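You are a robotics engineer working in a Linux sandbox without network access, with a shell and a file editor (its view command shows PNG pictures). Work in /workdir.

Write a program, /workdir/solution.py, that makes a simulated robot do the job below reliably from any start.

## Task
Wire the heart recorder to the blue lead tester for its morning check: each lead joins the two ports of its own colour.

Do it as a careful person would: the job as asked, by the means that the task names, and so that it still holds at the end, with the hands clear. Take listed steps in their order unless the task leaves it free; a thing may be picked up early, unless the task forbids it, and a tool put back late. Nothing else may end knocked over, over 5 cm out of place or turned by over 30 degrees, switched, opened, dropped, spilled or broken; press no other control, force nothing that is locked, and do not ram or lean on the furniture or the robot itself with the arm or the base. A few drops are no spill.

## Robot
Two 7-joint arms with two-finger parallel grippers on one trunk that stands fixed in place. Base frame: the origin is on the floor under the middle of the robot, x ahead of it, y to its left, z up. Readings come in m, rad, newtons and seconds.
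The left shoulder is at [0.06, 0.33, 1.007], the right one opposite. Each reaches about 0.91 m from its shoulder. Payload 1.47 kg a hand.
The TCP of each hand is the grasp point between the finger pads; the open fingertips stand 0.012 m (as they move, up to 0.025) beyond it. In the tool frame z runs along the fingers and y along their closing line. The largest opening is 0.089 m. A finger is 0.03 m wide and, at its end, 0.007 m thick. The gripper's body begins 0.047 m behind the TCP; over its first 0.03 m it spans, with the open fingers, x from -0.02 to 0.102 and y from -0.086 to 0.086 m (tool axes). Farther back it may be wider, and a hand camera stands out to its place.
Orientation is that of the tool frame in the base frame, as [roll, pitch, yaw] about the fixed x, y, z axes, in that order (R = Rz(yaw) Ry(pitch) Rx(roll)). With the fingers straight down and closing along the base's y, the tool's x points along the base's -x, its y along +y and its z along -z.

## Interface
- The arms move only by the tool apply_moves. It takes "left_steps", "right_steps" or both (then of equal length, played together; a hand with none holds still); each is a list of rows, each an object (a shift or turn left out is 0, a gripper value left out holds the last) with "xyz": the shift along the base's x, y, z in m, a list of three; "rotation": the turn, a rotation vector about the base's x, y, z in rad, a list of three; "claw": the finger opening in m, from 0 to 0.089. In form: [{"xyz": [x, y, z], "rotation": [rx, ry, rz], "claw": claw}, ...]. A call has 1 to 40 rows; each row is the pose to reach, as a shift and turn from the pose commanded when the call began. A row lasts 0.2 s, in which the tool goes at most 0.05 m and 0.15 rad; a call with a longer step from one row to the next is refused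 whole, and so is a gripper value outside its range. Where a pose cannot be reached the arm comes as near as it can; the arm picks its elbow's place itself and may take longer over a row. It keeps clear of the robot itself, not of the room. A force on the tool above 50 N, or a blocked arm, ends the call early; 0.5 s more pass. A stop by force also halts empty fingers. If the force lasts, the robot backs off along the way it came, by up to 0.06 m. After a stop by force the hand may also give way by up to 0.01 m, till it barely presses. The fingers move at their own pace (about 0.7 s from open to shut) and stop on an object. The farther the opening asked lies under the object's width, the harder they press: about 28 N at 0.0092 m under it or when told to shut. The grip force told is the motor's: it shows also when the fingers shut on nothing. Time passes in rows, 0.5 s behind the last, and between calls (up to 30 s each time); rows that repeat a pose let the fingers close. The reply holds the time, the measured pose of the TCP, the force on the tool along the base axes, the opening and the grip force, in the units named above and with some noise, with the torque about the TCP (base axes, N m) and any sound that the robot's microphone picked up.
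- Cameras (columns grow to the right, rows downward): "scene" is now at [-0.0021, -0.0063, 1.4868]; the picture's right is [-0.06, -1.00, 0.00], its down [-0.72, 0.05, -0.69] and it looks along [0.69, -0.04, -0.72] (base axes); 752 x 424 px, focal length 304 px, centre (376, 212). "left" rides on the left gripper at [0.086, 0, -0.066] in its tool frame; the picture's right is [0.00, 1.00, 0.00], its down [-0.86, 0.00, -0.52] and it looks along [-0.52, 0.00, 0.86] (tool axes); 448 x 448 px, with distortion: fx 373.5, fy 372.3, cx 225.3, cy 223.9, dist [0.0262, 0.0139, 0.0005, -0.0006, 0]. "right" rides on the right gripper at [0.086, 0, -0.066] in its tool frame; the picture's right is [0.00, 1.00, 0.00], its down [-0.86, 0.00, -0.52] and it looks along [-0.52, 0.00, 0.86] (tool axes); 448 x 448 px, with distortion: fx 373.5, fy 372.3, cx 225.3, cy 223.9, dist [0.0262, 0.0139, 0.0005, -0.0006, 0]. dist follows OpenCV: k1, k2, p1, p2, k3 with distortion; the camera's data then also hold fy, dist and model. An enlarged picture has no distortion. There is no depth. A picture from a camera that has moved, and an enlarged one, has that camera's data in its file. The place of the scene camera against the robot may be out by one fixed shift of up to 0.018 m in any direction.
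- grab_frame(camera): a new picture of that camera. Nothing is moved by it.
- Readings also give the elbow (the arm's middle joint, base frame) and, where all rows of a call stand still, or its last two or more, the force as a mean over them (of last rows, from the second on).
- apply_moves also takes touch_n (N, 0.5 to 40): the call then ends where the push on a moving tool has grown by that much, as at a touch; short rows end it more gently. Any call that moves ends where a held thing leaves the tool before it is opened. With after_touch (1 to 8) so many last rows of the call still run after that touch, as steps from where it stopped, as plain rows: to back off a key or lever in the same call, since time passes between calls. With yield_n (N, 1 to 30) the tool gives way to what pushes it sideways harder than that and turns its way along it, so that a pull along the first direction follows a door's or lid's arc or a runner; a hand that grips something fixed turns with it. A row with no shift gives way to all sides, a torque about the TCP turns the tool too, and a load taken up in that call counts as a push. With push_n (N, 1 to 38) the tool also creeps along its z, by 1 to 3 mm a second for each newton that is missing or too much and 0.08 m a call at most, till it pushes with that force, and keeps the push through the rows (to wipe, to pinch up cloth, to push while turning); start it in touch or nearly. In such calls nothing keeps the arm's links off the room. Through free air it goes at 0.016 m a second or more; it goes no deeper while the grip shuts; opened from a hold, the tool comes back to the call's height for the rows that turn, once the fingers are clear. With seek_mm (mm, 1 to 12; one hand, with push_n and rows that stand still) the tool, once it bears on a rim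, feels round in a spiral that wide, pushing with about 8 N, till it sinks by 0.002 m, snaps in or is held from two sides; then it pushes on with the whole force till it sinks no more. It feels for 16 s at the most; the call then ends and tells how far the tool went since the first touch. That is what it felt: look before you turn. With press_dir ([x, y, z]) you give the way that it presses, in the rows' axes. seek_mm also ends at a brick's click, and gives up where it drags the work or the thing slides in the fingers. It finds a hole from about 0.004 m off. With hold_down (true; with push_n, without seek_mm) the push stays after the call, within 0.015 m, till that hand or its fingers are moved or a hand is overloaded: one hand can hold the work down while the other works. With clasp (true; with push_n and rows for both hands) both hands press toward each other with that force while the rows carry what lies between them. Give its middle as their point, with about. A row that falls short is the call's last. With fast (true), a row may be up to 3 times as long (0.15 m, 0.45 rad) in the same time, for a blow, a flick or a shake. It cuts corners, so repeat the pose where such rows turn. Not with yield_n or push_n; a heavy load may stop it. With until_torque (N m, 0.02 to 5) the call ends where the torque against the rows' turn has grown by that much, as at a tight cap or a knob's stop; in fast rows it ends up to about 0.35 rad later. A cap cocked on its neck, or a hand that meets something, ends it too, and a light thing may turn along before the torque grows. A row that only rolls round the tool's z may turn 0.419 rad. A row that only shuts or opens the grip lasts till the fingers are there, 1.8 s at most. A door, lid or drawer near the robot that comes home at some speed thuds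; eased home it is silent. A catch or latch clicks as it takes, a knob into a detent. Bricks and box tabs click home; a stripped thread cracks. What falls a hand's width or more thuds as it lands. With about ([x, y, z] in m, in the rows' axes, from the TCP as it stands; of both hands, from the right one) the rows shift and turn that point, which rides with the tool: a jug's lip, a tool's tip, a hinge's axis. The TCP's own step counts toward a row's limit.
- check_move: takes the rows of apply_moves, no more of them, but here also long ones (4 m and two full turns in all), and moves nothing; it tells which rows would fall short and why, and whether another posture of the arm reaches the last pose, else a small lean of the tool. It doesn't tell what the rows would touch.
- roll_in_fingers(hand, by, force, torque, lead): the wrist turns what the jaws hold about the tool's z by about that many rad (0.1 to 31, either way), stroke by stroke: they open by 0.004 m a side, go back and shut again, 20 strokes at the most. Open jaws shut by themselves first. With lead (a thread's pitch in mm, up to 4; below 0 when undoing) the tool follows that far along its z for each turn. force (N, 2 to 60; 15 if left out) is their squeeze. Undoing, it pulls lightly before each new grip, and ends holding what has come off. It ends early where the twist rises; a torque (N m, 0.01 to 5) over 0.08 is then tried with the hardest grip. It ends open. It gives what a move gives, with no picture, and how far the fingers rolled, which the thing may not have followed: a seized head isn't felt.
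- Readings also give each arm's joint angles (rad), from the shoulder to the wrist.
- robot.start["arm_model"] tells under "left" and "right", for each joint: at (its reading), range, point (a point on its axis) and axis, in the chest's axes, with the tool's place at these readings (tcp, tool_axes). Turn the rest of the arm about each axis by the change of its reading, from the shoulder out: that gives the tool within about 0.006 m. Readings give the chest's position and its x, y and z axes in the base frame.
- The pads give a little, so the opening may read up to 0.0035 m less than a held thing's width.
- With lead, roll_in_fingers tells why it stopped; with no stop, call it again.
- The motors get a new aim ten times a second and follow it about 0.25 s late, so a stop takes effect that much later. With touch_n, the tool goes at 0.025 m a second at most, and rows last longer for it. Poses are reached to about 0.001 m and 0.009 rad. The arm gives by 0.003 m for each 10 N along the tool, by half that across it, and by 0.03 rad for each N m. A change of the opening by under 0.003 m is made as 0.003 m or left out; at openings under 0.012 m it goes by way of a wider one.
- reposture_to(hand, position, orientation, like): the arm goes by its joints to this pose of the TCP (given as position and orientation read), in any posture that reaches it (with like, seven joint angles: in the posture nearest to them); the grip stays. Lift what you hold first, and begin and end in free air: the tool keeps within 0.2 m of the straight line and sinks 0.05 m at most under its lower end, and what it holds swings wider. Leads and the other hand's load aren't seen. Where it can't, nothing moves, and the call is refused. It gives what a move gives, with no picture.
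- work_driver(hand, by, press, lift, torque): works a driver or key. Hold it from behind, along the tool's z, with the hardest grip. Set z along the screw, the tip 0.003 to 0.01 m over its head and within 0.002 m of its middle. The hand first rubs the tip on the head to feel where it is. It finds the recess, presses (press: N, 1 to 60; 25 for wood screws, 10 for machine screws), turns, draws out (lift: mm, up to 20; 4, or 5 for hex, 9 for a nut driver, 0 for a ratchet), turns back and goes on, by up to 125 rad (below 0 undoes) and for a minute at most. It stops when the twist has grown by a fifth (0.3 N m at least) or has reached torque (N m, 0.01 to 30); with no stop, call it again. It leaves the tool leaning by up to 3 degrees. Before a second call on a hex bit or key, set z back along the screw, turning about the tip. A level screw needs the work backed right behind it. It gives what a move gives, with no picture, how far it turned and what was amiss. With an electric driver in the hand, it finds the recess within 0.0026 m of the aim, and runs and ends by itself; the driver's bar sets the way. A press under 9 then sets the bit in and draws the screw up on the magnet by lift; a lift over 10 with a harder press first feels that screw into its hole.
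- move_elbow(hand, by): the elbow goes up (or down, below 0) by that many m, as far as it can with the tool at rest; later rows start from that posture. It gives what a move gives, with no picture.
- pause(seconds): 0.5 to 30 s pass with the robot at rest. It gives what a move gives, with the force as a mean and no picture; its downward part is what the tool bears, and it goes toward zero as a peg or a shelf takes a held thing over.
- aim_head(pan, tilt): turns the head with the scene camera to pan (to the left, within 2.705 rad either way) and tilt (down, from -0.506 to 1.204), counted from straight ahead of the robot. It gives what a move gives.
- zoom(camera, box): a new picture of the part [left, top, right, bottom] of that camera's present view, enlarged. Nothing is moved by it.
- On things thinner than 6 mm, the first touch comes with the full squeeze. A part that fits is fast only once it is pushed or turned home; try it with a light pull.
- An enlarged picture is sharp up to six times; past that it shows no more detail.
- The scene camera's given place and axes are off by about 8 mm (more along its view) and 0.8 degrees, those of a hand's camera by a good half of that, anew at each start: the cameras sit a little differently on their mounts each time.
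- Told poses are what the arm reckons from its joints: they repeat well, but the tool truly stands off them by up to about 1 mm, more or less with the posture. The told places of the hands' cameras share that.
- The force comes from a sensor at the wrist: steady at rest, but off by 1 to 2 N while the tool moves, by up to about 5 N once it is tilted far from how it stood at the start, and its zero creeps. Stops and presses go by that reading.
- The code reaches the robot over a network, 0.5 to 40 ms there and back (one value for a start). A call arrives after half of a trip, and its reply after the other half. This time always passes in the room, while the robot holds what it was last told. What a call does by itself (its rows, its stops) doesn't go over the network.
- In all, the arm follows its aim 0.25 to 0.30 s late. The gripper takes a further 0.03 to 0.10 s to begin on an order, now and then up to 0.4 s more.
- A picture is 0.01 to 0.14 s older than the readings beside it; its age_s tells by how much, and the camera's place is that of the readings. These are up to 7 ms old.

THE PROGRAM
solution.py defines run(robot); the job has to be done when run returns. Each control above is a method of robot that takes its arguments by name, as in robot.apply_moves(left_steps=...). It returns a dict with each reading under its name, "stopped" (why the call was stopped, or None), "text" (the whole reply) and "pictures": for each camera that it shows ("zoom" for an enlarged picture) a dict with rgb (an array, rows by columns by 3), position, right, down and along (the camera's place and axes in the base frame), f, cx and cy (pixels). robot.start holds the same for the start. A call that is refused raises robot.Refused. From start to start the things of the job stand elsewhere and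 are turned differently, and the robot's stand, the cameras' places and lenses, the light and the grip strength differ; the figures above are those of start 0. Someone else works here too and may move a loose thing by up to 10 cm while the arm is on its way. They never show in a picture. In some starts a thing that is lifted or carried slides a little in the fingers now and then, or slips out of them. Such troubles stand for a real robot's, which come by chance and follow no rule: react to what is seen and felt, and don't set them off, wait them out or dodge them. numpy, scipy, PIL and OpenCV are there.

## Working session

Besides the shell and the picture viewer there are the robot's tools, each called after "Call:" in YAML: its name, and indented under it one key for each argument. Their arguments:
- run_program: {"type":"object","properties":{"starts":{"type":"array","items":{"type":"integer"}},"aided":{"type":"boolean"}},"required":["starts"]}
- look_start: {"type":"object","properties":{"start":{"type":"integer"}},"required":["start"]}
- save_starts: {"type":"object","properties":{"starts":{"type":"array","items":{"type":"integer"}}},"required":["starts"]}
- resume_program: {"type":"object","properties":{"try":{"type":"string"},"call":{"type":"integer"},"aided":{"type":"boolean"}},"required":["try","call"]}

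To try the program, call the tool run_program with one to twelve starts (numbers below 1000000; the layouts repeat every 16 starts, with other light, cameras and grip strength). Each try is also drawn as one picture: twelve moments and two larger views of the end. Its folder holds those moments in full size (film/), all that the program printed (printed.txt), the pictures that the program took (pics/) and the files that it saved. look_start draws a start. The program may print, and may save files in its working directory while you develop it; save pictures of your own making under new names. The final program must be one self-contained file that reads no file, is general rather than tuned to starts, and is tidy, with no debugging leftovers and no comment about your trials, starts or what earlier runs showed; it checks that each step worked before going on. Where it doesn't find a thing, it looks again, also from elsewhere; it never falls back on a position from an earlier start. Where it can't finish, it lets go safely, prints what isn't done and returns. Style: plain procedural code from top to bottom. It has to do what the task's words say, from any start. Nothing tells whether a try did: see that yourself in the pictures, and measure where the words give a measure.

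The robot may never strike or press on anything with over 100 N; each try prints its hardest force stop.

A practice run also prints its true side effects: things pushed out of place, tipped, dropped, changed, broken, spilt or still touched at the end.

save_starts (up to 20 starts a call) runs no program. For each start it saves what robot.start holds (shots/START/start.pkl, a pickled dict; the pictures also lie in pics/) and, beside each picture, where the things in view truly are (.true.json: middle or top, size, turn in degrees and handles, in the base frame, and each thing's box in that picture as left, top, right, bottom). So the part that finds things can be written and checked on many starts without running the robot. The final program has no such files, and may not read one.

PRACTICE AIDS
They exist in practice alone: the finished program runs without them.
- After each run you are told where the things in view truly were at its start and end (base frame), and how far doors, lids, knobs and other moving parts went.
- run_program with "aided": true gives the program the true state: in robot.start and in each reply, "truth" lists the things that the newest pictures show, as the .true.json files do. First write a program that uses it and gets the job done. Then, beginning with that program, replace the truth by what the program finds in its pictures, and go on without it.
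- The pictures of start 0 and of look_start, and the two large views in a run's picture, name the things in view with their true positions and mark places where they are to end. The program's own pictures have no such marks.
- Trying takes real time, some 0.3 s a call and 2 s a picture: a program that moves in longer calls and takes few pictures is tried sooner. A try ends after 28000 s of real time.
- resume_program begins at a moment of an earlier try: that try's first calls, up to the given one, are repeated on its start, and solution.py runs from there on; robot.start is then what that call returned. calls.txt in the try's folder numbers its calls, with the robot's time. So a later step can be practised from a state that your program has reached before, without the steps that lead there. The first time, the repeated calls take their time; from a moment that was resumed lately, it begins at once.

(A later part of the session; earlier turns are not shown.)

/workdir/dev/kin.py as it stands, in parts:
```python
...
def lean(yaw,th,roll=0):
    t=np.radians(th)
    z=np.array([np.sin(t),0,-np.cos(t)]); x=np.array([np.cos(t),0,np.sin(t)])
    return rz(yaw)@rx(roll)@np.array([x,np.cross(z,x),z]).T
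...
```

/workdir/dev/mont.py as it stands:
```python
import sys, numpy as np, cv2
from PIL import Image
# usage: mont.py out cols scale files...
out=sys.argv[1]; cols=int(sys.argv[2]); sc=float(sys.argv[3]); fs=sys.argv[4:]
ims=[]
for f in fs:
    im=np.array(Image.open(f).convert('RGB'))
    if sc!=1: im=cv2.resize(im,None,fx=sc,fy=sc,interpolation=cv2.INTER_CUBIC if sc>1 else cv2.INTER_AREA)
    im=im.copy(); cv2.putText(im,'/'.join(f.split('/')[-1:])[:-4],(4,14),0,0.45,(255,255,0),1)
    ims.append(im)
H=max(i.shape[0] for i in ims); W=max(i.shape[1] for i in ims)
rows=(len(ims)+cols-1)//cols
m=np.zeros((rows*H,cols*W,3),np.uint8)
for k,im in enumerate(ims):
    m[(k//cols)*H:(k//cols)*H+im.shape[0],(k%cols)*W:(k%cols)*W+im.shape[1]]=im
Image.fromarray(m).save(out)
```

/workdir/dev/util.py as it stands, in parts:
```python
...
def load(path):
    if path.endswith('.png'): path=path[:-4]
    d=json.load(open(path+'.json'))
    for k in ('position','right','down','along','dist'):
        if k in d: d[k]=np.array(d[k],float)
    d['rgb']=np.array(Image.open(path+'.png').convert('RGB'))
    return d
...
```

Call:
run_program:
  starts: [3]
  aided: true

```text
start 3: the program ran to its end; ended at 58 s after 26 calls; force stops 0; side effects: none; picture: runs/011_start3/film.png
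truly, at the start (base frame, m): green lead middle [0.551, -0.2, 0.742]; green plug middle [0.544, -0.004, 0.746], turned 8.0 degrees; green plug middle [0.557, -0.396, 0.746], turned 8.0 degrees; white lead middle [0.582, -0.093, 0.742]; white plug middle [0.578, 0.103, 0.746], turned 7.0 degrees; white plug middle [0.585, -0.289, 0.746], turned 7.0 degrees; red lead middle [0.628, -0.075, 0.742]; red plug middle [0.626, 0.121, 0.746], turned 6.0 degrees; red plug middle [0.63, -0.271, 0.746], turned 7.0 degrees; black lead middle [0.658, -0.078, 0.742]; black plug middle [0.658, 0.118, 0.746], turned 5.0 degrees; black plug middle [0.658, -0.274, 0.746], turned 6.0 degrees; round tape measure middle [0.6, 0.23, 0.749], turned -90.0 degrees; rounds card middle [0.645, 0.328, 0.797], turned 180.0 degrees; thick memo pad middle [0.695, 0.223, 0.748], turned -87.0 degrees; small ward tablet middle [0.645, 0.405, 0.802], turned 180.0 degrees
truly, at the end (base frame, m): green lead middle [0.551, -0.2, 0.742]; green plug middle [0.544, -0.004, 0.746], turned 8.0 degrees; green plug middle [0.557, -0.396, 0.746], turned 8.0 degrees; white lead middle [0.582, -0.093, 0.742]; white plug middle [0.578, 0.103, 0.746], turned 7.0 degrees; white plug middle [0.585, -0.289, 0.746], turned 7.0 degrees; red lead middle [0.628, -0.075, 0.742]; red plug middle [0.626, 0.121, 0.746], turned 6.0 degrees; red plug middle [0.63, -0.271, 0.746], turned 7.0 degrees; black lead middle [0.658, -0.078, 0.742]; black plug middle [0.658, 0.118, 0.746], turned 5.0 degrees; lead tester middle [0.778, -0.205, 0.782], turned -92.0 degrees; heart recorder middle [0.81, 0.018, 0.783], turned -93.0 degrees; round tape measure middle [0.6, 0.23, 0.749], turned -90.0 degrees; thick memo pad middle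 [0.695, 0.223, 0.748], turned -87.0 degrees; small ward tablet middle [0.645, 0.405, 0.802], turned 180.0 degrees
stop None
     ['the right forearm leant on something, up to 11 N', 'stops so far: 1']
move [ 0.56 -0.15  0.8 ] right t 41.6 p [0.5592, -0.1492, 0.7999] o [3.138, -0.693, -1.562] F [0.2, 0.2, 0.0] None T [-0.01, -0.02, -0.03] gap 0.0296 0.1 el [0.294, -0.266, 1.18] q [0.147, 0.799, 0.583, 1.56, -0.922, 1.518, 2.608] stop None
     ['stops so far: 1']
move [ 0.6  -0.12  0.82] right t 44.6 p [0.6002, -0.1205, 0.8201] o [-3.136, -0.704, -0.003] F [0.1, 0.2, 0.2] None T [-0.01, 0.03, -0.01] gap 0.0296 0.1 el [0.2331, -0.338, 1.249] q [-0.225, 0.468, 0.62, 2.128, -1.806, 0.431, 1.916] stop None
     ['stops so far: 1']
move [ 0.56 -0.15  0.8 ] right t 47.0 p [0.5834, -0.1263, 0.8159] o [3.131, -0.708, 0.567] F [0.2, -0.2, 0.1] None T [0.01, 0.05, 0.03] gap 0.0296 0.0 el [0.246, -0.3709, 1.2358] q [-0.379, 0.545, 0.616, 2.03, -2.409, -0.007, 1.911] stop stopped in row 6 (right hand): the arm was blocked; the commanded pose is now the measured one
     ['the right forearm leant on something, up to 54 N', 'hardest press of base, trunk or arm so far: 50 N', 'stops so far: 2', 'stopped in row 6 (right hand): the arm was blocked; the commanded pose is now the measured one']
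move [ 0.6  -0.12  0.82] right t 48.6 p [0.6, -0.1204, 0.82] o [-3.136, -0.696, -0.009] F [0.1, 0.5, 0.1] None T [-0.05, 0.0, -0.03] gap 0.0296 0.0 el [0.2279, -0.325, 1.2521] q [-0.12, 0.442, 0.503, 2.122, -1.772, 0.384, 1.922] stop None
     ['hardest press of base, trunk or arm so far: 50 N', 'stops so far: 2']
move [ 0.58 -0.15  0.8 ] right t 53.0 p [0.5804, -0.1495, 0.8007] o [3.138, -0.698, -2.437] F [0.6, -0.2, 0.0] None T [0.03, 0.03, -0.09] gap 0.0296 0.0 el [0.333, -0.2239, 1.063] q [0.318, 1.213, 0.304, 0.67, -0.428, 1.972, 2.941] stop None
     ['hardest press of base, trunk or arm so far: 50 N', 'stops so far: 2']
move [ 0.6  -0.12  0.82] right t 57.1 p [0.5994, -0.1196, 0.8198] o [3.135, -0.702, 0.005] F [0.3, 0.0, 0.0] None T [0.01, 0.01, 0.02] gap 0.0296 0.1 el [0.2269, -0.32, 1.253] q [-0.079, 0.433, 0.461, 2.122, -1.772, 0.377, 1.927] stop None
     ['hardest press of base, trunk or arm so far: 50 N', 'stops so far: 2']
elbow right t 58.0 p [0.5994, -0.1199, 0.8196] o [3.134, -0.702, 0.004] F [0.1, 0.3, 0.1] None T [-0.02, 0.01, 0.0] gap 0.0296 0.1 el [0.2269, -0.32, 1.253] q [-0.079, 0.433, 0.461, 2.122, -1.772, 0.377, 1.929] stop None
     ['right hand out of reach, approached as far as the arm can: row 1', 'hardest press of base, trunk or arm so far: 50 N', 'stops so far: 2']
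```

```bash
cd /workdir; d=$(ls -d runs/* | tail -1); sed -e 's/ F \[.* el / el /' $d/printed.txt;  P=$d/pics; python3 dev/mont.py dev/a.png 3 1 $(ls $P/*.png | grep -v 000_ | grep -v scene)
```

```text
repost right t 3.6 p [0.5999, -0.1996, 0.9496] o [3.14, -0.001, 0.005] el [0.1929, -0.2999, 1.2718] q [0.211, 0.298, 0.031, 1.71, -0.012, 1.133, 0.241] stop None
repost left t 8.2 p [0.4214, -0.0221, 1.0693] o [-3.141, 1.028, 2.354] el [0.048, 0.3501, 1.3038] q [0.976, -0.255, -0.024, 2.238, 2.321, -0.197, 0.89] stop None
move [ 0.6  -0.2   0.95] right t 10.8 p [0.6004, -0.2002, 0.9506] o [3.141, -0.001, -0.791] el [0.1921, -0.2939, 1.2721] q [0.288, 0.298, -0.058, 1.707, 0.016, 1.134, 1.016] stop None
move [ 0.6  -0.2   0.95] right t 12.4 p [0.6004, -0.2001, 0.9497] o [3.141, -0.002, -0.782] el [0.1921, -0.294, 1.271] q [0.286, 0.3, -0.056, 1.71, 0.016, 1.133, 1.007] stop None
move [ 0.6  -0.2   0.95] right t 16.2 p [0.5997, -0.1993, 0.9501] o [-3.141, 0.004, 0.787] el [0.1948, -0.306, 1.2707] q [0.127, 0.302, 0.127, 1.709, -0.044, 1.138, -0.52] stop None
move [ 0.6  -0.2   0.95] right t 17.8 p [0.6002, -0.2005, 0.9498] o [-3.141, 0.004, 0.787] el [0.1948, -0.306, 1.2707] q [0.126, 0.302, 0.126, 1.707, -0.044, 1.138, -0.524] stop None
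repost left t 20.9 p [0.3498, 0.3502, 1.1003] o [-3.138, 0.004, 3.141] el [-0.0469, 0.2209, 1.262] q [-0.663, -0.7, 0.379, 2.208, 0.246, 1.595, 2.779] stop None
move [ 0.55 -0.1   0.95] right t 23.1 p [0.5506, -0.1004, 0.9501] o [-3.138, -0.703, -0.007] el [0.103, -0.308, 1.3011] q [0.265, -0.014, 0.19, 2.321, -1.016, 0.34, 1.353] stop None
move [0.576 0.12  0.8  ] right t 26.2 p [0.5759, 0.1197, 0.8002] o [-3.133, -0.695, 1.567] el [0.35, -0.364, 1.064] q [-0.283, 1.304, 1.171, 1.613, -0.859, 0.555, -0.651] stop None
move [0.6  0.09 0.82] right t 29.2 p [0.6, 0.0902, 0.8205] o [3.14, -0.705, 0.0] el [0.212, -0.1658, 1.2039] q [0.866, 0.674, -0.173, 1.707, -1.026, 0.421, 1.644] stop None
move [ 0.53 -0.33  0.8 ] right t 32.1 p [0.5295, -0.3293, 0.7991] o [-3.141, -0.691, -1.566] el [0.206, -0.2382, 1.2501] q [0.698, 0.454, -0.463, 2.108, -0.607, 0.911, 2.272] stop None
move [ 0.6  -0.25  0.82] right t 35.2 p [0.6005, -0.2507, 0.8199] o [3.138, -0.705, -0.002] el [0.2099, -0.2979, 1.262] q [0.286, 0.367, -0.213, 2.084, -2.48, 0.003, 2.597] stop None
move [0.6 0.1 0.8] right t 36.9 p [0.5998, -0.2491, 0.8204] o [3.127, -0.701, 0.003] el [0.2069, -0.3749, 1.2621] q [-0.482, 0.386, 0.562, 2.204, -2.08, 0.223, 1.991] stop stopped in row 1 (right hand): the arm was blocked (forearm on something outside); the commanded pose is now the measured one
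     ['the right forearm leant on something, up to 51 N', 'stops so far: 1', 'stopped in row 1 (right hand): the arm was blocked (forearm on something outside); the commanded pose is now the measured one']
move [ 0.6  -0.03  0.82] right t 38.7 p [0.6007, -0.0319, 0.8195] o [-3.138, -0.701, -0.007] el [0.2588, -0.3091, 1.2269] q [-0.061, 0.593, 0.679, 1.983, -1.674, 0.616, 1.866] stop None
     ['the right forearm leant on something, up to 11 N', 'stops so far: 1']
move [ 0.56 -0.15  0.8 ] right t 41.6 p [0.5592, -0.1492, 0.7999] o [3.138, -0.693, -1.562] el [0.294, -0.266, 1.18] q [0.147, 0.799, 0.583, 1.56, -0.922, 1.518, 2.608] stop None
     ['stops so far: 1']
move [ 0.6  -0.12  0.82] right t 44.6 p [0.6002, -0.1205, 0.8201] o [-3.136, -0.704, -0.003] el [0.2331, -0.338, 1.249] q [-0.225, 0.468, 0.62, 2.128, -1.806, 0.431, 1.916] stop None
     ['stops so far: 1']
move [ 0.56 -0.15  0.8 ] right t 47.0 p [0.5834, -0.1263, 0.8159] o [3.131, -0.708, 0.567] el [0.246, -0.3709, 1.2358] q [-0.379, 0.545, 0.616, 2.03, -2.409, -0.007, 1.911] stop stopped in row 6 (right hand): the arm was blocked; the commanded pose is now the measured one
     ['the right forearm leant on something, up to 54 N', 'hardest press of base, trunk or arm so far: 50 N', 'stops so far: 2', 'stopped in row 6 (right hand): the arm was blocked; the commanded pose is now the measured one']
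move [ 0.6  -0.12  0.82] right t 48.6 p [0.6, -0.1204, 0.82] o [-3.136, -0.696, -0.009] el [0.2279, -0.325, 1.2521] q [-0.12, 0.442, 0.503, 2.122, -1.772, 0.384, 1.922] stop None
     ['hardest press of base, trunk or arm so far: 50 N', 'stops so far: 2']
move [ 0.58 -0.15  0.8 ] right t 53.0 p [0.5804, -0.1495, 0.8007] o [3.138, -0.698, -2.437] el [0.333, -0.2239, 1.063] q [0.318, 1.213, 0.304, 0.67, -0.428, 1.972, 2.941] stop None
     ['hardest press of base, trunk or arm so far: 50 N', 'stops so far: 2']
move [ 0.6  -0.12  0.82] right t 57.1 p [0.5994, -0.1196, 0.8198] o [3.135, -0.702, 0.005] el [0.2269, -0.32, 1.253] q [-0.079, 0.433, 0.461, 2.122, -1.772, 0.377, 1.927] stop None
     ['hardest press of base, trunk or arm so far: 50 N', 'stops so far: 2']
elbow right t 58.0 p [0.5994, -0.1199, 0.8196] o [3.134, -0.702, 0.004] el [0.2269, -0.32, 1.253] q [-0.079, 0.433, 0.461, 2.122, -1.772, 0.377, 1.929] stop None
     ['right hand out of reach, approached as far as the arm can: row 1', 'hardest press of base, trunk or arm so far: 50 N', 'stops so far: 2']
```

View /workdir/dev/a.png

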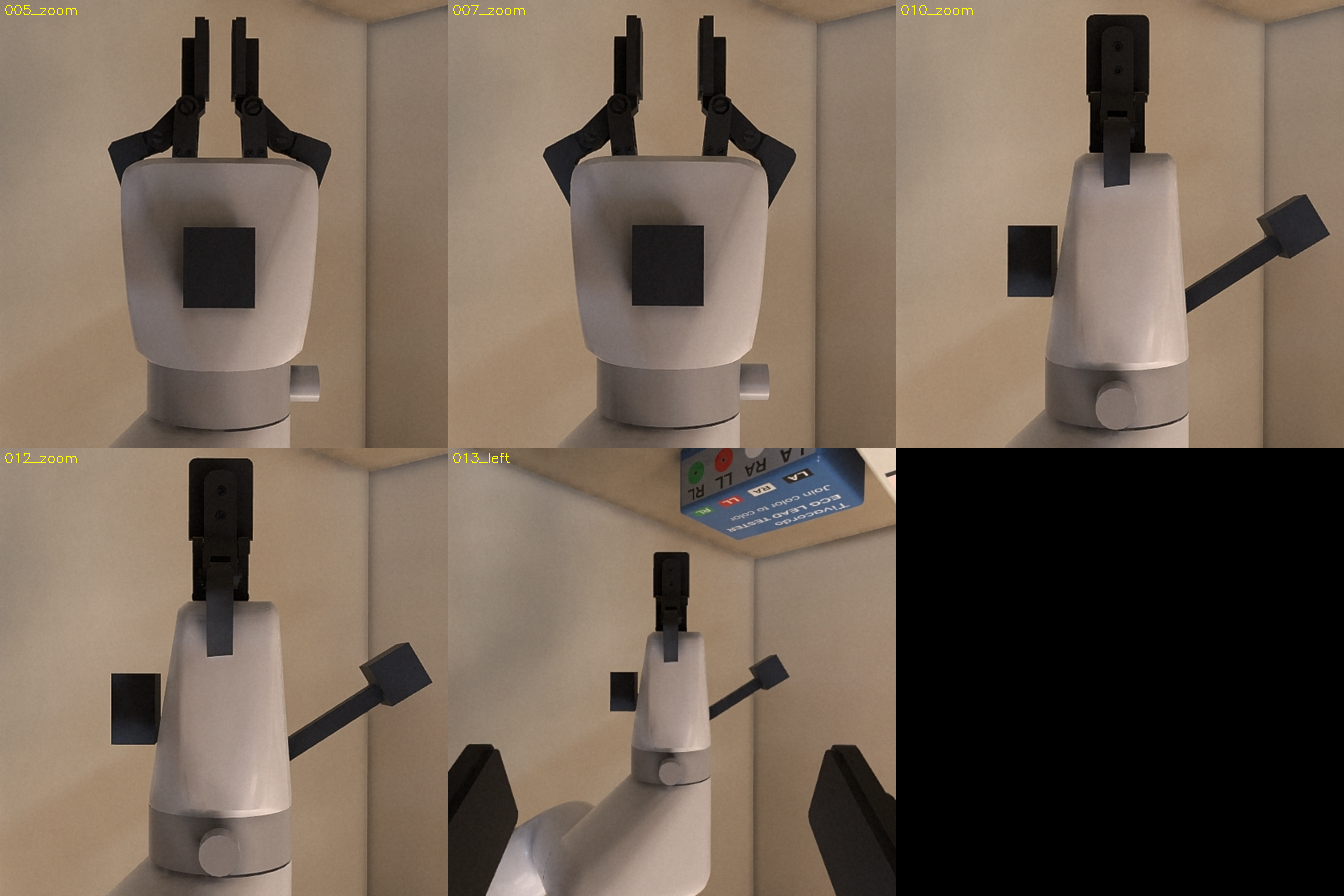

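```bash
cd /workdir; d=runs/011_start3; ls $d/film; python3 dev/mont.py dev/a.png 2 1 $(ls $d/film/*.png | sed -n '7,12p')
```

```text
00_0s.png
01_8s.png
02_16s.png
03_23s.png
04_29s.png
05_35s.png
06_35s.png
07_42s.png
08_47s.png
09_53s.png
10_58s.png
11_58s.png
```

View /workdir/dev/a.png

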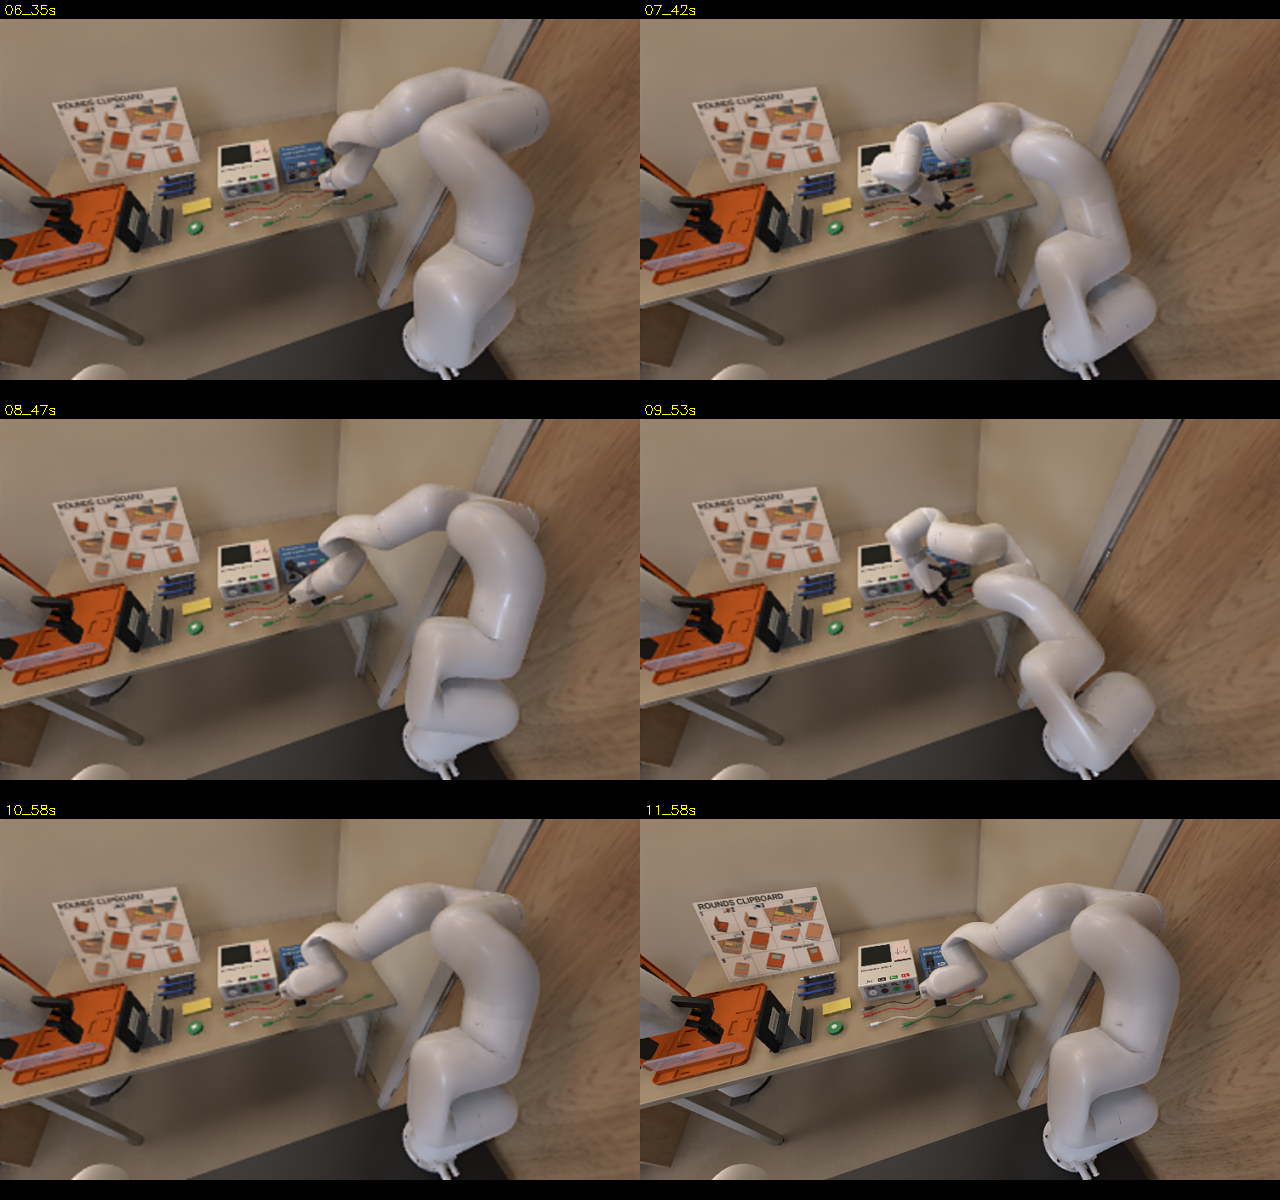

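```bash
mkdir -p /workdir/src; cd /workdir; cat > dev/ik2.py <<'E'
import pickle, numpy as np, time
from scipy.optimize import least_squares
from scipy.spatial.transform import Rotation
from kin import lean
m=pickle.load(open('/workdir/shots/0/start.pkl','rb'))['arm_model']['right']
chest=np.array([0,0,1.007])
def arm_points(joints):
    turns = Rotation.from_rotvec(np.array(m['axis']) * (joints - m['at'])[:, None]).as_matrix()
    axes, origin, places = np.eye(3), chest, []
    for point, turn in zip(np.array(m['point']), turns):
        places.append((origin + axes @ point, axes))
        origin = origin + axes @ (point - turn @ point)
        axes = axes @ turn
    elbow, ea = places[3]
    return origin + axes @ m['tcp'], axes @ np.array(m['tool_axes']).T, elbow, elbow - 0.125 * ea @ m['axis'][3], places[5][0]
def posture(p,R,seed=None,bent=True):
    def cost(q):
        tcp,axes,elbow,housing,wrist=arm_points(q)
        return np.r_[1000*(tcp-p),300*Rotation.from_matrix(axes@R.T).as_rotvec(),
            60*max(0,-0.42-housing[1]), 60*max(0,-0.36-elbow[1]), 5*bent*max(0,0.45-q[5]), 0.6*q[4], 4*max(0,abs(q[4])-1.4), 0.6*q[2], 10*max(0,abs(q[6])-2.75),5*max(0,0.7-q[3])]
    az=np.arctan2(p[1]+0.33,p[0]-0.06); yaw=np.arctan2(R[1,0],R[0,0])
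    lo,hi=np.array(m['range']).T
    if seed is None: seed=np.clip([az,0.5,0,1.8,0,0.8 if bent else -0.3,az-yaw],lo+0.05,hi-0.05)
    s=least_squares(cost,seed,bounds=(lo+0.02,hi-0.02),xtol=1e-4,ftol=1e-5,max_nfev=200)
    return s.x,np.linalg.norm(s.fun[:6]),np.linalg.norm(s.fun[6:]),s.nfev
np.set_printoptions(precision=2,suppress=True,linewidth=200)
L=[((0.576,0.12,0.77),90),((0.66,0.11,0.77),90),((0.53,0.18,0.77),90),((0.56,-0.02,0.77),90),((0.53,-0.33,0.77),-90),((0.7,-0.56,0.77),-90),((0.6,-0.55,0.77),-90),((0.56,-0.15,0.77),-90),((0.56,-0.15,0.77),90),((0.56,-0.4,0.77),90),((0.56,0.0,0.77),-90),((0.58,-0.15,0.77),170),((0.58,-0.15,0.77),-140),((0.56,-0.15,0.77),30),((0.56,-0.25,0.77),-30)]
L+=[((x,y,0.806),0) for x in (0.6,0.66) for y in (0.11,0.0,-0.1,-0.17,-0.25,-0.33,-0.4,-0.5)]
for th in (40,30):
  print(th)
  for p,yaw in L:
    t=time.time(); q,e,c,n=posture(np.array(p),lean(yaw,th)); t=time.time()-t
    _,_,el,ho,wr=arm_points(q)
    print(p,yaw,q,'%.2f %.2f %d %.2fs'%(e,c,n,t),'el',el,'ho',ho[1].round(2),'wr',wr)
E
cd dev; python3 ik2.py
```

```text
40
(0.576, 0.12, 0.77) 90 [ 0.27  0.86  0.44  1.62  0.68  0.43 -1.66] 0.00 0.50 8 0.01s el [ 0.3  -0.24  1.16] ho -0.34 wr [ 0.5  -0.03  0.96]
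(0.66, 0.11, 0.77) 90 [ 0.2   1.1   0.5   1.23  0.35  0.62 -1.46] 0.00 0.37 33 0.04s el [ 0.33 -0.25  1.1 ] ho -0.35 wr [ 0.58 -0.06  0.95]
(0.53, 0.18, 0.77) 90 [ 0.56  0.83  0.24  1.6   0.96  0.43 -1.72] 0.01 0.60 28 0.03s el [ 0.27 -0.19  1.17] ho -0.28 wr [0.45 0.03 0.97]
(0.56, -0.02, 0.77) 90 [-0.01  0.66  0.46  1.95  0.87  0.5  -1.99] 0.00 0.59 9 0.01s el [ 0.28 -0.31  1.21] ho -0.42 wr [ 0.49 -0.15  0.98]
(0.53, -0.33, 0.77) -90 [ 0.62  0.52 -0.38  2.09 -0.65  0.88  2.34] 0.00 0.45 11 0.01s el [ 0.22 -0.24  1.24] ho -0.36 wr [ 0.48 -0.21  0.99]
(0.7, -0.56, 0.77) -90 [ 0.18  1.   -0.51  1.38 -0.39  0.79  1.75] 0.00 0.38 13 0.02s el [ 0.33 -0.31  1.13] ho -0.42 wr [ 0.63 -0.41  0.97]
(0.6, -0.55, 0.77) -90 [ 0.39  0.76 -0.67  1.9  -0.49  0.56  1.87] 0.00 0.50 60 0.07s el [ 0.29 -0.27  1.19] ho -0.38 wr [ 0.53 -0.41  0.97]
(0.56, -0.15, 0.77) -90 [ 0.8   0.78 -0.29  1.6  -0.4   1.2   2.35] 0.00 0.30 16 0.02s el [ 0.24 -0.17  1.18] ho -0.27 wr [ 0.51 -0.03  0.99]
(0.56, -0.15, 0.77) 90 [ 0.19  0.53 -0.06  2.02  1.09  0.84 -2.3 ] 0.00 0.66 14 0.02s el [ 0.25 -0.3   1.23] ho -0.42 wr [ 0.5  -0.27  0.99]
(0.56, -0.4, 0.77) 90 [ 0.2   0.77 -0.72  1.81  1.12  1.41 -2.63] 0.00 0.80 20 0.03s el [ 0.3  -0.32  1.19] ho -0.42 wr [ 0.52 -0.51  1.  ]
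(0.56, 0.0, 0.77) -90 [ 0.88  1.18 -0.24  0.86 -0.28  1.61  2.37] 0.00 0.22 18 0.02s el [ 0.25 -0.11  1.07] ho -0.2 wr [0.51 0.12 0.99]
(0.58, -0.15, 0.77) 170 [ 0.16  1.16  0.12  0.85  0.16  1.78 -2.74] 0.00 0.12 26 0.03s el [ 0.34 -0.28  1.08] ho -0.4 wr [ 0.68 -0.2   1.  ]
(0.58, -0.15, 0.77) -140 [ 0.55  1.25 -0.36  0.71  0.11  1.87  2.76] 0.00 0.23 21 0.03s el [ 0.32 -0.19  1.05] ho -0.3 wr [ 0.64 -0.06  1.  ]
(0.56, -0.15, 0.77) 30 [ 0.09  0.52  0.14  2.47 -0.29 -0.53 -0.03] 0.16 4.91 15 0.02s el [ 0.25 -0.31  1.24] ho -0.43 wr [ 0.37 -0.26  0.91]
(0.56, -0.25, 0.77) -30 [ 0.5   0.38 -0.27  2.29 -1.66  0.38  2.36] 0.06 1.49 42 0.05s el [ 0.2  -0.27  1.26] ho -0.39 wr [ 0.43 -0.24  0.99]
(0.6, 0.11, 0.806) 0 [ 0.9   0.74 -0.19  1.64 -0.97  0.43  1.62] 0.01 0.60 28 0.04s el [ 0.21 -0.15  1.19] ho -0.24 wr [0.44 0.03 1.  ]
(0.6, 0.0, 0.806) 0 [ 0.5   0.56  0.09  1.91 -1.45  0.4   1.87] 0.02 0.93 31 0.04s el [ 0.23 -0.23  1.23] ho -0.34 wr [ 0.46 -0.07  1.01]
(0.6, -0.1, 0.806) 0 [ 0.13  0.46  0.28  2.08 -1.76  0.34  1.98] 0.08 1.86 65 0.07s el [ 0.23 -0.29  1.25] ho -0.41 wr [ 0.46 -0.17  1.01]
(0.6, -0.17, 0.806) 0 [ 0.99  0.53 -0.65  2.39  0.04 -0.31  0.47] 0.13 3.83 22 0.02s el [ 0.19 -0.19  1.24] ho -0.3 wr [ 0.39 -0.2   0.95]
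(0.6, -0.25, 0.806) 0 [ 0.58  0.43 -0.4   2.46  0.03 -0.4   0.25] 0.15 4.28 17 0.02s el [ 0.21 -0.25  1.25] ho -0.38 wr [ 0.39 -0.27  0.95]
(0.6, -0.33, 0.806) 0 [ 0.27  0.42 -0.36  2.48 -0.33 -0.45  0.35] 0.16 4.55 11 0.01s el [ 0.22 -0.3   1.26] ho -0.43 wr [ 0.39 -0.36  0.95]
(0.6, -0.4, 0.806) 0 [ 0.2   0.49 -0.56  2.38 -0.83 -0.54  0.69] 0.16 5.07 17 0.02s el [ 0.24 -0.32  1.24] ho -0.44 wr [ 0.4  -0.45  0.96]
(0.6, -0.5, 0.806) 0 [ 0.06  0.67 -0.73  2.14 -1.21 -0.72  0.98] 0.20 6.16 37 0.04s el [ 0.27 -0.35  1.21] ho -0.45 wr [ 0.41 -0.56  0.97]
(0.66, 0.11, 0.806) 0 [ 0.84  0.88 -0.21  1.43 -0.78  0.42  1.41] 0.01 0.50 23 0.03s el [ 0.24 -0.14  1.15] ho -0.24 wr [0.49 0.04 0.99]
(0.66, 0.0, 0.806) 0 [ 0.38  0.69  0.17  1.71 -1.37  0.42  1.69] 0.01 0.84 35 0.04s el [ 0.27 -0.24  1.2 ] ho -0.35 wr [ 0.51 -0.08  1.  ]
(0.66, -0.1, 0.806) 0 [ 0.11  0.6   0.26  1.88 -1.62  0.32  1.79] 0.05 1.47 46 0.05s el [ 0.26 -0.29  1.22] ho -0.41 wr [ 0.51 -0.17  1.01]
(0.66, -0.17, 0.806) 0 [ 0.78  0.61 -0.49  2.17  0.07 -0.22  0.39] 0.11 3.38 39 0.04s el [ 0.22 -0.2   1.22] ho -0.32 wr [ 0.45 -0.2   0.95]
(0.66, -0.25, 0.806) 0 [ 0.44  0.53 -0.29  2.24  0.02 -0.3   0.21] 0.12 3.76 16 0.02s el [ 0.24 -0.26  1.23] ho -0.38 wr [ 0.44 -0.27  0.95]
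(0.66, -0.33, 0.806) 0 [ 0.21  0.53 -0.33  2.23 -0.54 -0.35  0.56] 0.13 4.07 24 0.03s el [ 0.25 -0.31  1.23] ho -0.43 wr [ 0.45 -0.37  0.95]
(0.66, -0.4, 0.806) 0 [ 0.15  0.62 -0.53  2.08 -1.09 -0.47  1.02] 0.14 4.78 25 0.03s el [ 0.27 -0.32  1.22] ho -0.44 wr [ 0.47 -0.46  0.97]
(0.66, -0.5, 0.806) 0 [ 0.26  0.61 -0.55  1.96  1.81  0.37 -1.78] 0.08 2.02 41 0.05s el [ 0.26 -0.3   1.22] ho -0.42 wr [ 0.51 -0.43  1.01]
30
(0.576, 0.12, 0.77) 90 [ 0.3   0.86  0.42  1.58  0.28  0.48 -1.26] 0.00 0.30 28 0.03s el [ 0.3  -0.23  1.16] ho -0.33 wr [ 0.5  -0.02  0.97]
(0.66, 0.11, 0.77) 90 [ 0.34  1.08  0.33  1.13  0.26  0.73 -1.29] 0.00 0.25 13 0.02s el [ 0.32 -0.22  1.1 ] ho -0.33 wr [ 0.59 -0.03  0.97]
(0.53, 0.18, 0.77) 90 [ 0.51  0.85  0.32  1.57  0.39  0.43 -1.22] 0.00 0.31 8 0.01s el [ 0.27 -0.19  1.16] ho -0.28 wr [0.46 0.03 0.97]
(0.56, -0.02, 0.77) 90 [-0.    0.65  0.49  1.95  0.47  0.44 -1.6 ] 0.00 0.41 20 0.03s el [ 0.27 -0.31  1.21] ho -0.42 wr [ 0.48 -0.14  0.98]
(0.53, -0.33, 0.77) -90 [ 0.5   0.44 -0.32  2.15 -0.56  0.76  2.21] 0.00 0.39 6 0.01s el [ 0.22 -0.26  1.25] ho -0.38 wr [ 0.47 -0.25  1.01]
(0.7, -0.56, 0.77) -90 [ 0.18  0.99 -0.56  1.37 -0.08  0.78  1.49] 0.00 0.34 15 0.02s el [ 0.33 -0.31  1.13] ho -0.42 wr [ 0.62 -0.43  0.98]
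(0.6, -0.55, 0.77) -90 [ 0.24  0.69 -0.55  1.9  -0.34  0.55  1.67] 0.00 0.39 11 0.02s el [ 0.28 -0.3   1.21] ho -0.42 wr [ 0.52 -0.43  0.99]
(0.56, -0.15, 0.77) -90 [ 0.72  0.68 -0.24  1.72 -0.35  1.05  2.3 ] 0.00 0.25 12 0.02s el [ 0.24 -0.19  1.2 ] ho -0.3 wr [ 0.5  -0.07  1.01]
(0.56, -0.15, 0.77) 90 [ 0.16  0.49  0.04  2.05  0.85  0.68 -2.07] 0.00 0.51 18 0.02s el [ 0.24 -0.3   1.24] ho -0.42 wr [ 0.49 -0.24  1.  ]
(0.56, -0.4, 0.77) 90 [ 0.24  0.66 -0.65  1.89  0.98  1.18 -2.54] 0.00 0.71 24 0.03s el [ 0.27 -0.31  1.21] ho -0.42 wr [ 0.52 -0.47  1.01]
(0.56, 0.0, 0.77) -90 [ 0.84  0.99 -0.19  1.15 -0.23  1.37  2.37] 0.00 0.18 18 0.02s el [ 0.25 -0.13  1.13] ho -0.22 wr [0.51 0.08 1.01]
(0.58, -0.15, 0.77) 170 [ 0.18  0.92  0.11  1.23  0.13  1.47 -2.75] 0.00 0.10 14 0.02s el [ 0.32 -0.28  1.14] ho -0.4 wr [ 0.64 -0.19  1.02]
(0.58, -0.15, 0.77) -140 [ 0.6   0.98 -0.33  1.18  0.1   1.52  2.75] 0.00 0.21 18 0.02s el [ 0.29 -0.19  1.13] ho -0.3 wr [ 0.61 -0.09  1.02]
(0.56, -0.15, 0.77) 30 [-0.04  0.46  0.42  2.4   0.34 -0.21 -0.58] 0.15 3.38 9 0.01s el [ 0.23 -0.32  1.25] ho -0.43 wr [ 0.38 -0.2   0.95]
(0.56, -0.25, 0.77) -30 [ 0.21  0.37 -0.04  2.28 -1.32  0.33  1.95] 0.02 1.01 33 0.03s el [ 0.21 -0.3   1.26] ho -0.42 wr [ 0.44 -0.26  1.  ]
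(0.6, 0.11, 0.806) 0 [ 1.03  0.78 -0.35  1.6  -0.31  0.44  1.07] 0.00 0.28 17 0.02s el [ 0.2  -0.13  1.18] ho -0.22 wr [0.45 0.04 1.  ]
(0.6, 0.0, 0.806) 0 [ 0.42  0.57  0.17  1.88 -1.01  0.42  1.43] 0.01 0.64 52 0.05s el [ 0.24 -0.24  1.23] ho -0.35 wr [ 0.47 -0.08  1.01]
(0.6, -0.1, 0.806) 0 [ 0.02  0.48  0.38  2.07 -1.26  0.35  1.47] 0.02 0.95 48 0.05s el [ 0.24 -0.31  1.24] ho -0.42 wr [ 0.47 -0.18  1.02]
(0.6, -0.17, 0.806) 0 [ 0.14  0.39  0.08  2.18 -1.18  0.14  1.34] 0.05 1.73 34 0.04s el [ 0.22 -0.3   1.26] ho -0.43 wr [ 0.46 -0.24  1.01]
(0.6, -0.25, 0.806) 0 [ 0.26  0.36 -0.22  2.3  -0.88 -0.05  0.96] 0.08 2.62 19 0.02s el [ 0.21 -0.3   1.26] ho -0.43 wr [ 0.44 -0.31  1.  ]
(0.6, -0.33, 0.806) 0 [ 1.06  0.62 -0.98  2.23  1.61  0.35 -1.19] 0.05 1.49 55 0.06s el [ 0.19 -0.18  1.23] ho -0.29 wr [ 0.45 -0.26  1.01]
(0.6, -0.4, 0.806) 0 [ 0.8   0.54 -0.87  2.21  1.57  0.35 -1.36] 0.04 1.38 45 0.05s el [ 0.21 -0.23  1.24] ho -0.34 wr [ 0.46 -0.33  1.01]
(0.6, -0.5, 0.806) 0 [ 0.38  0.5  -0.68  2.13  1.45  0.39 -1.48] 0.02 1.03 31 0.04s el [ 0.24 -0.29  1.24] ho -0.41 wr [ 0.47 -0.42  1.02]
(0.66, 0.11, 0.806) 0 [ 0.91  0.92 -0.31  1.34 -0.22  0.52  0.94] 0.00 0.23 17 0.02s el [ 0.23 -0.13  1.14] ho -0.22 wr [0.5  0.05 1.  ]
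(0.66, 0.0, 0.806) 0 [ 0.46  0.7   0.08  1.68 -0.8   0.42  1.2 ] 0.01 0.51 46 0.05s el [ 0.26 -0.22  1.2 ] ho -0.33 wr [ 0.51 -0.07  1.01]
(0.66, -0.1, 0.806) 0 [ 0.03  0.62  0.36  1.86 -1.13  0.38  1.29] 0.01 0.79 49 0.05s el [ 0.27 -0.31  1.22] ho -0.42 wr [ 0.52 -0.17  1.01]
(0.66, -0.17, 0.806) 0 [ 0.12  0.53  0.1   1.99 -0.94  0.18  1.09] 0.04 1.48 33 0.03s el [ 0.25 -0.3   1.23] ho -0.42 wr [ 0.51 -0.24  1.  ]
(0.66, -0.25, 0.806) 0 [ 0.2   0.48 -0.11  2.13 -0.42  0.01  0.53] 0.07 2.21 9 0.01s el [ 0.24 -0.3   1.24] ho -0.42 wr [ 0.48 -0.29  0.99]
(0.66, -0.33, 0.806) 0 [ 0.89  0.72 -0.87  2.02  1.46  0.38 -1.04] 0.02 1.10 53 0.06s el [ 0.23 -0.19  1.21] ho -0.29 wr [ 0.5  -0.26  1.  ]
(0.66, -0.4, 0.806) 0 [ 0.67  0.67 -0.79  2.01  1.44  0.39 -1.18] 0.01 1.04 45 0.05s el [ 0.25 -0.23  1.21] ho -0.34 wr [ 0.51 -0.33  1.01]
(0.66, -0.5, 0.806) 0 [ 0.29  0.63 -0.6   1.93  1.32  0.41 -1.3 ] 0.01 0.89 32 0.03s el [ 0.27 -0.3   1.22] ho -0.41 wr [ 0.52 -0.43  1.01]
```

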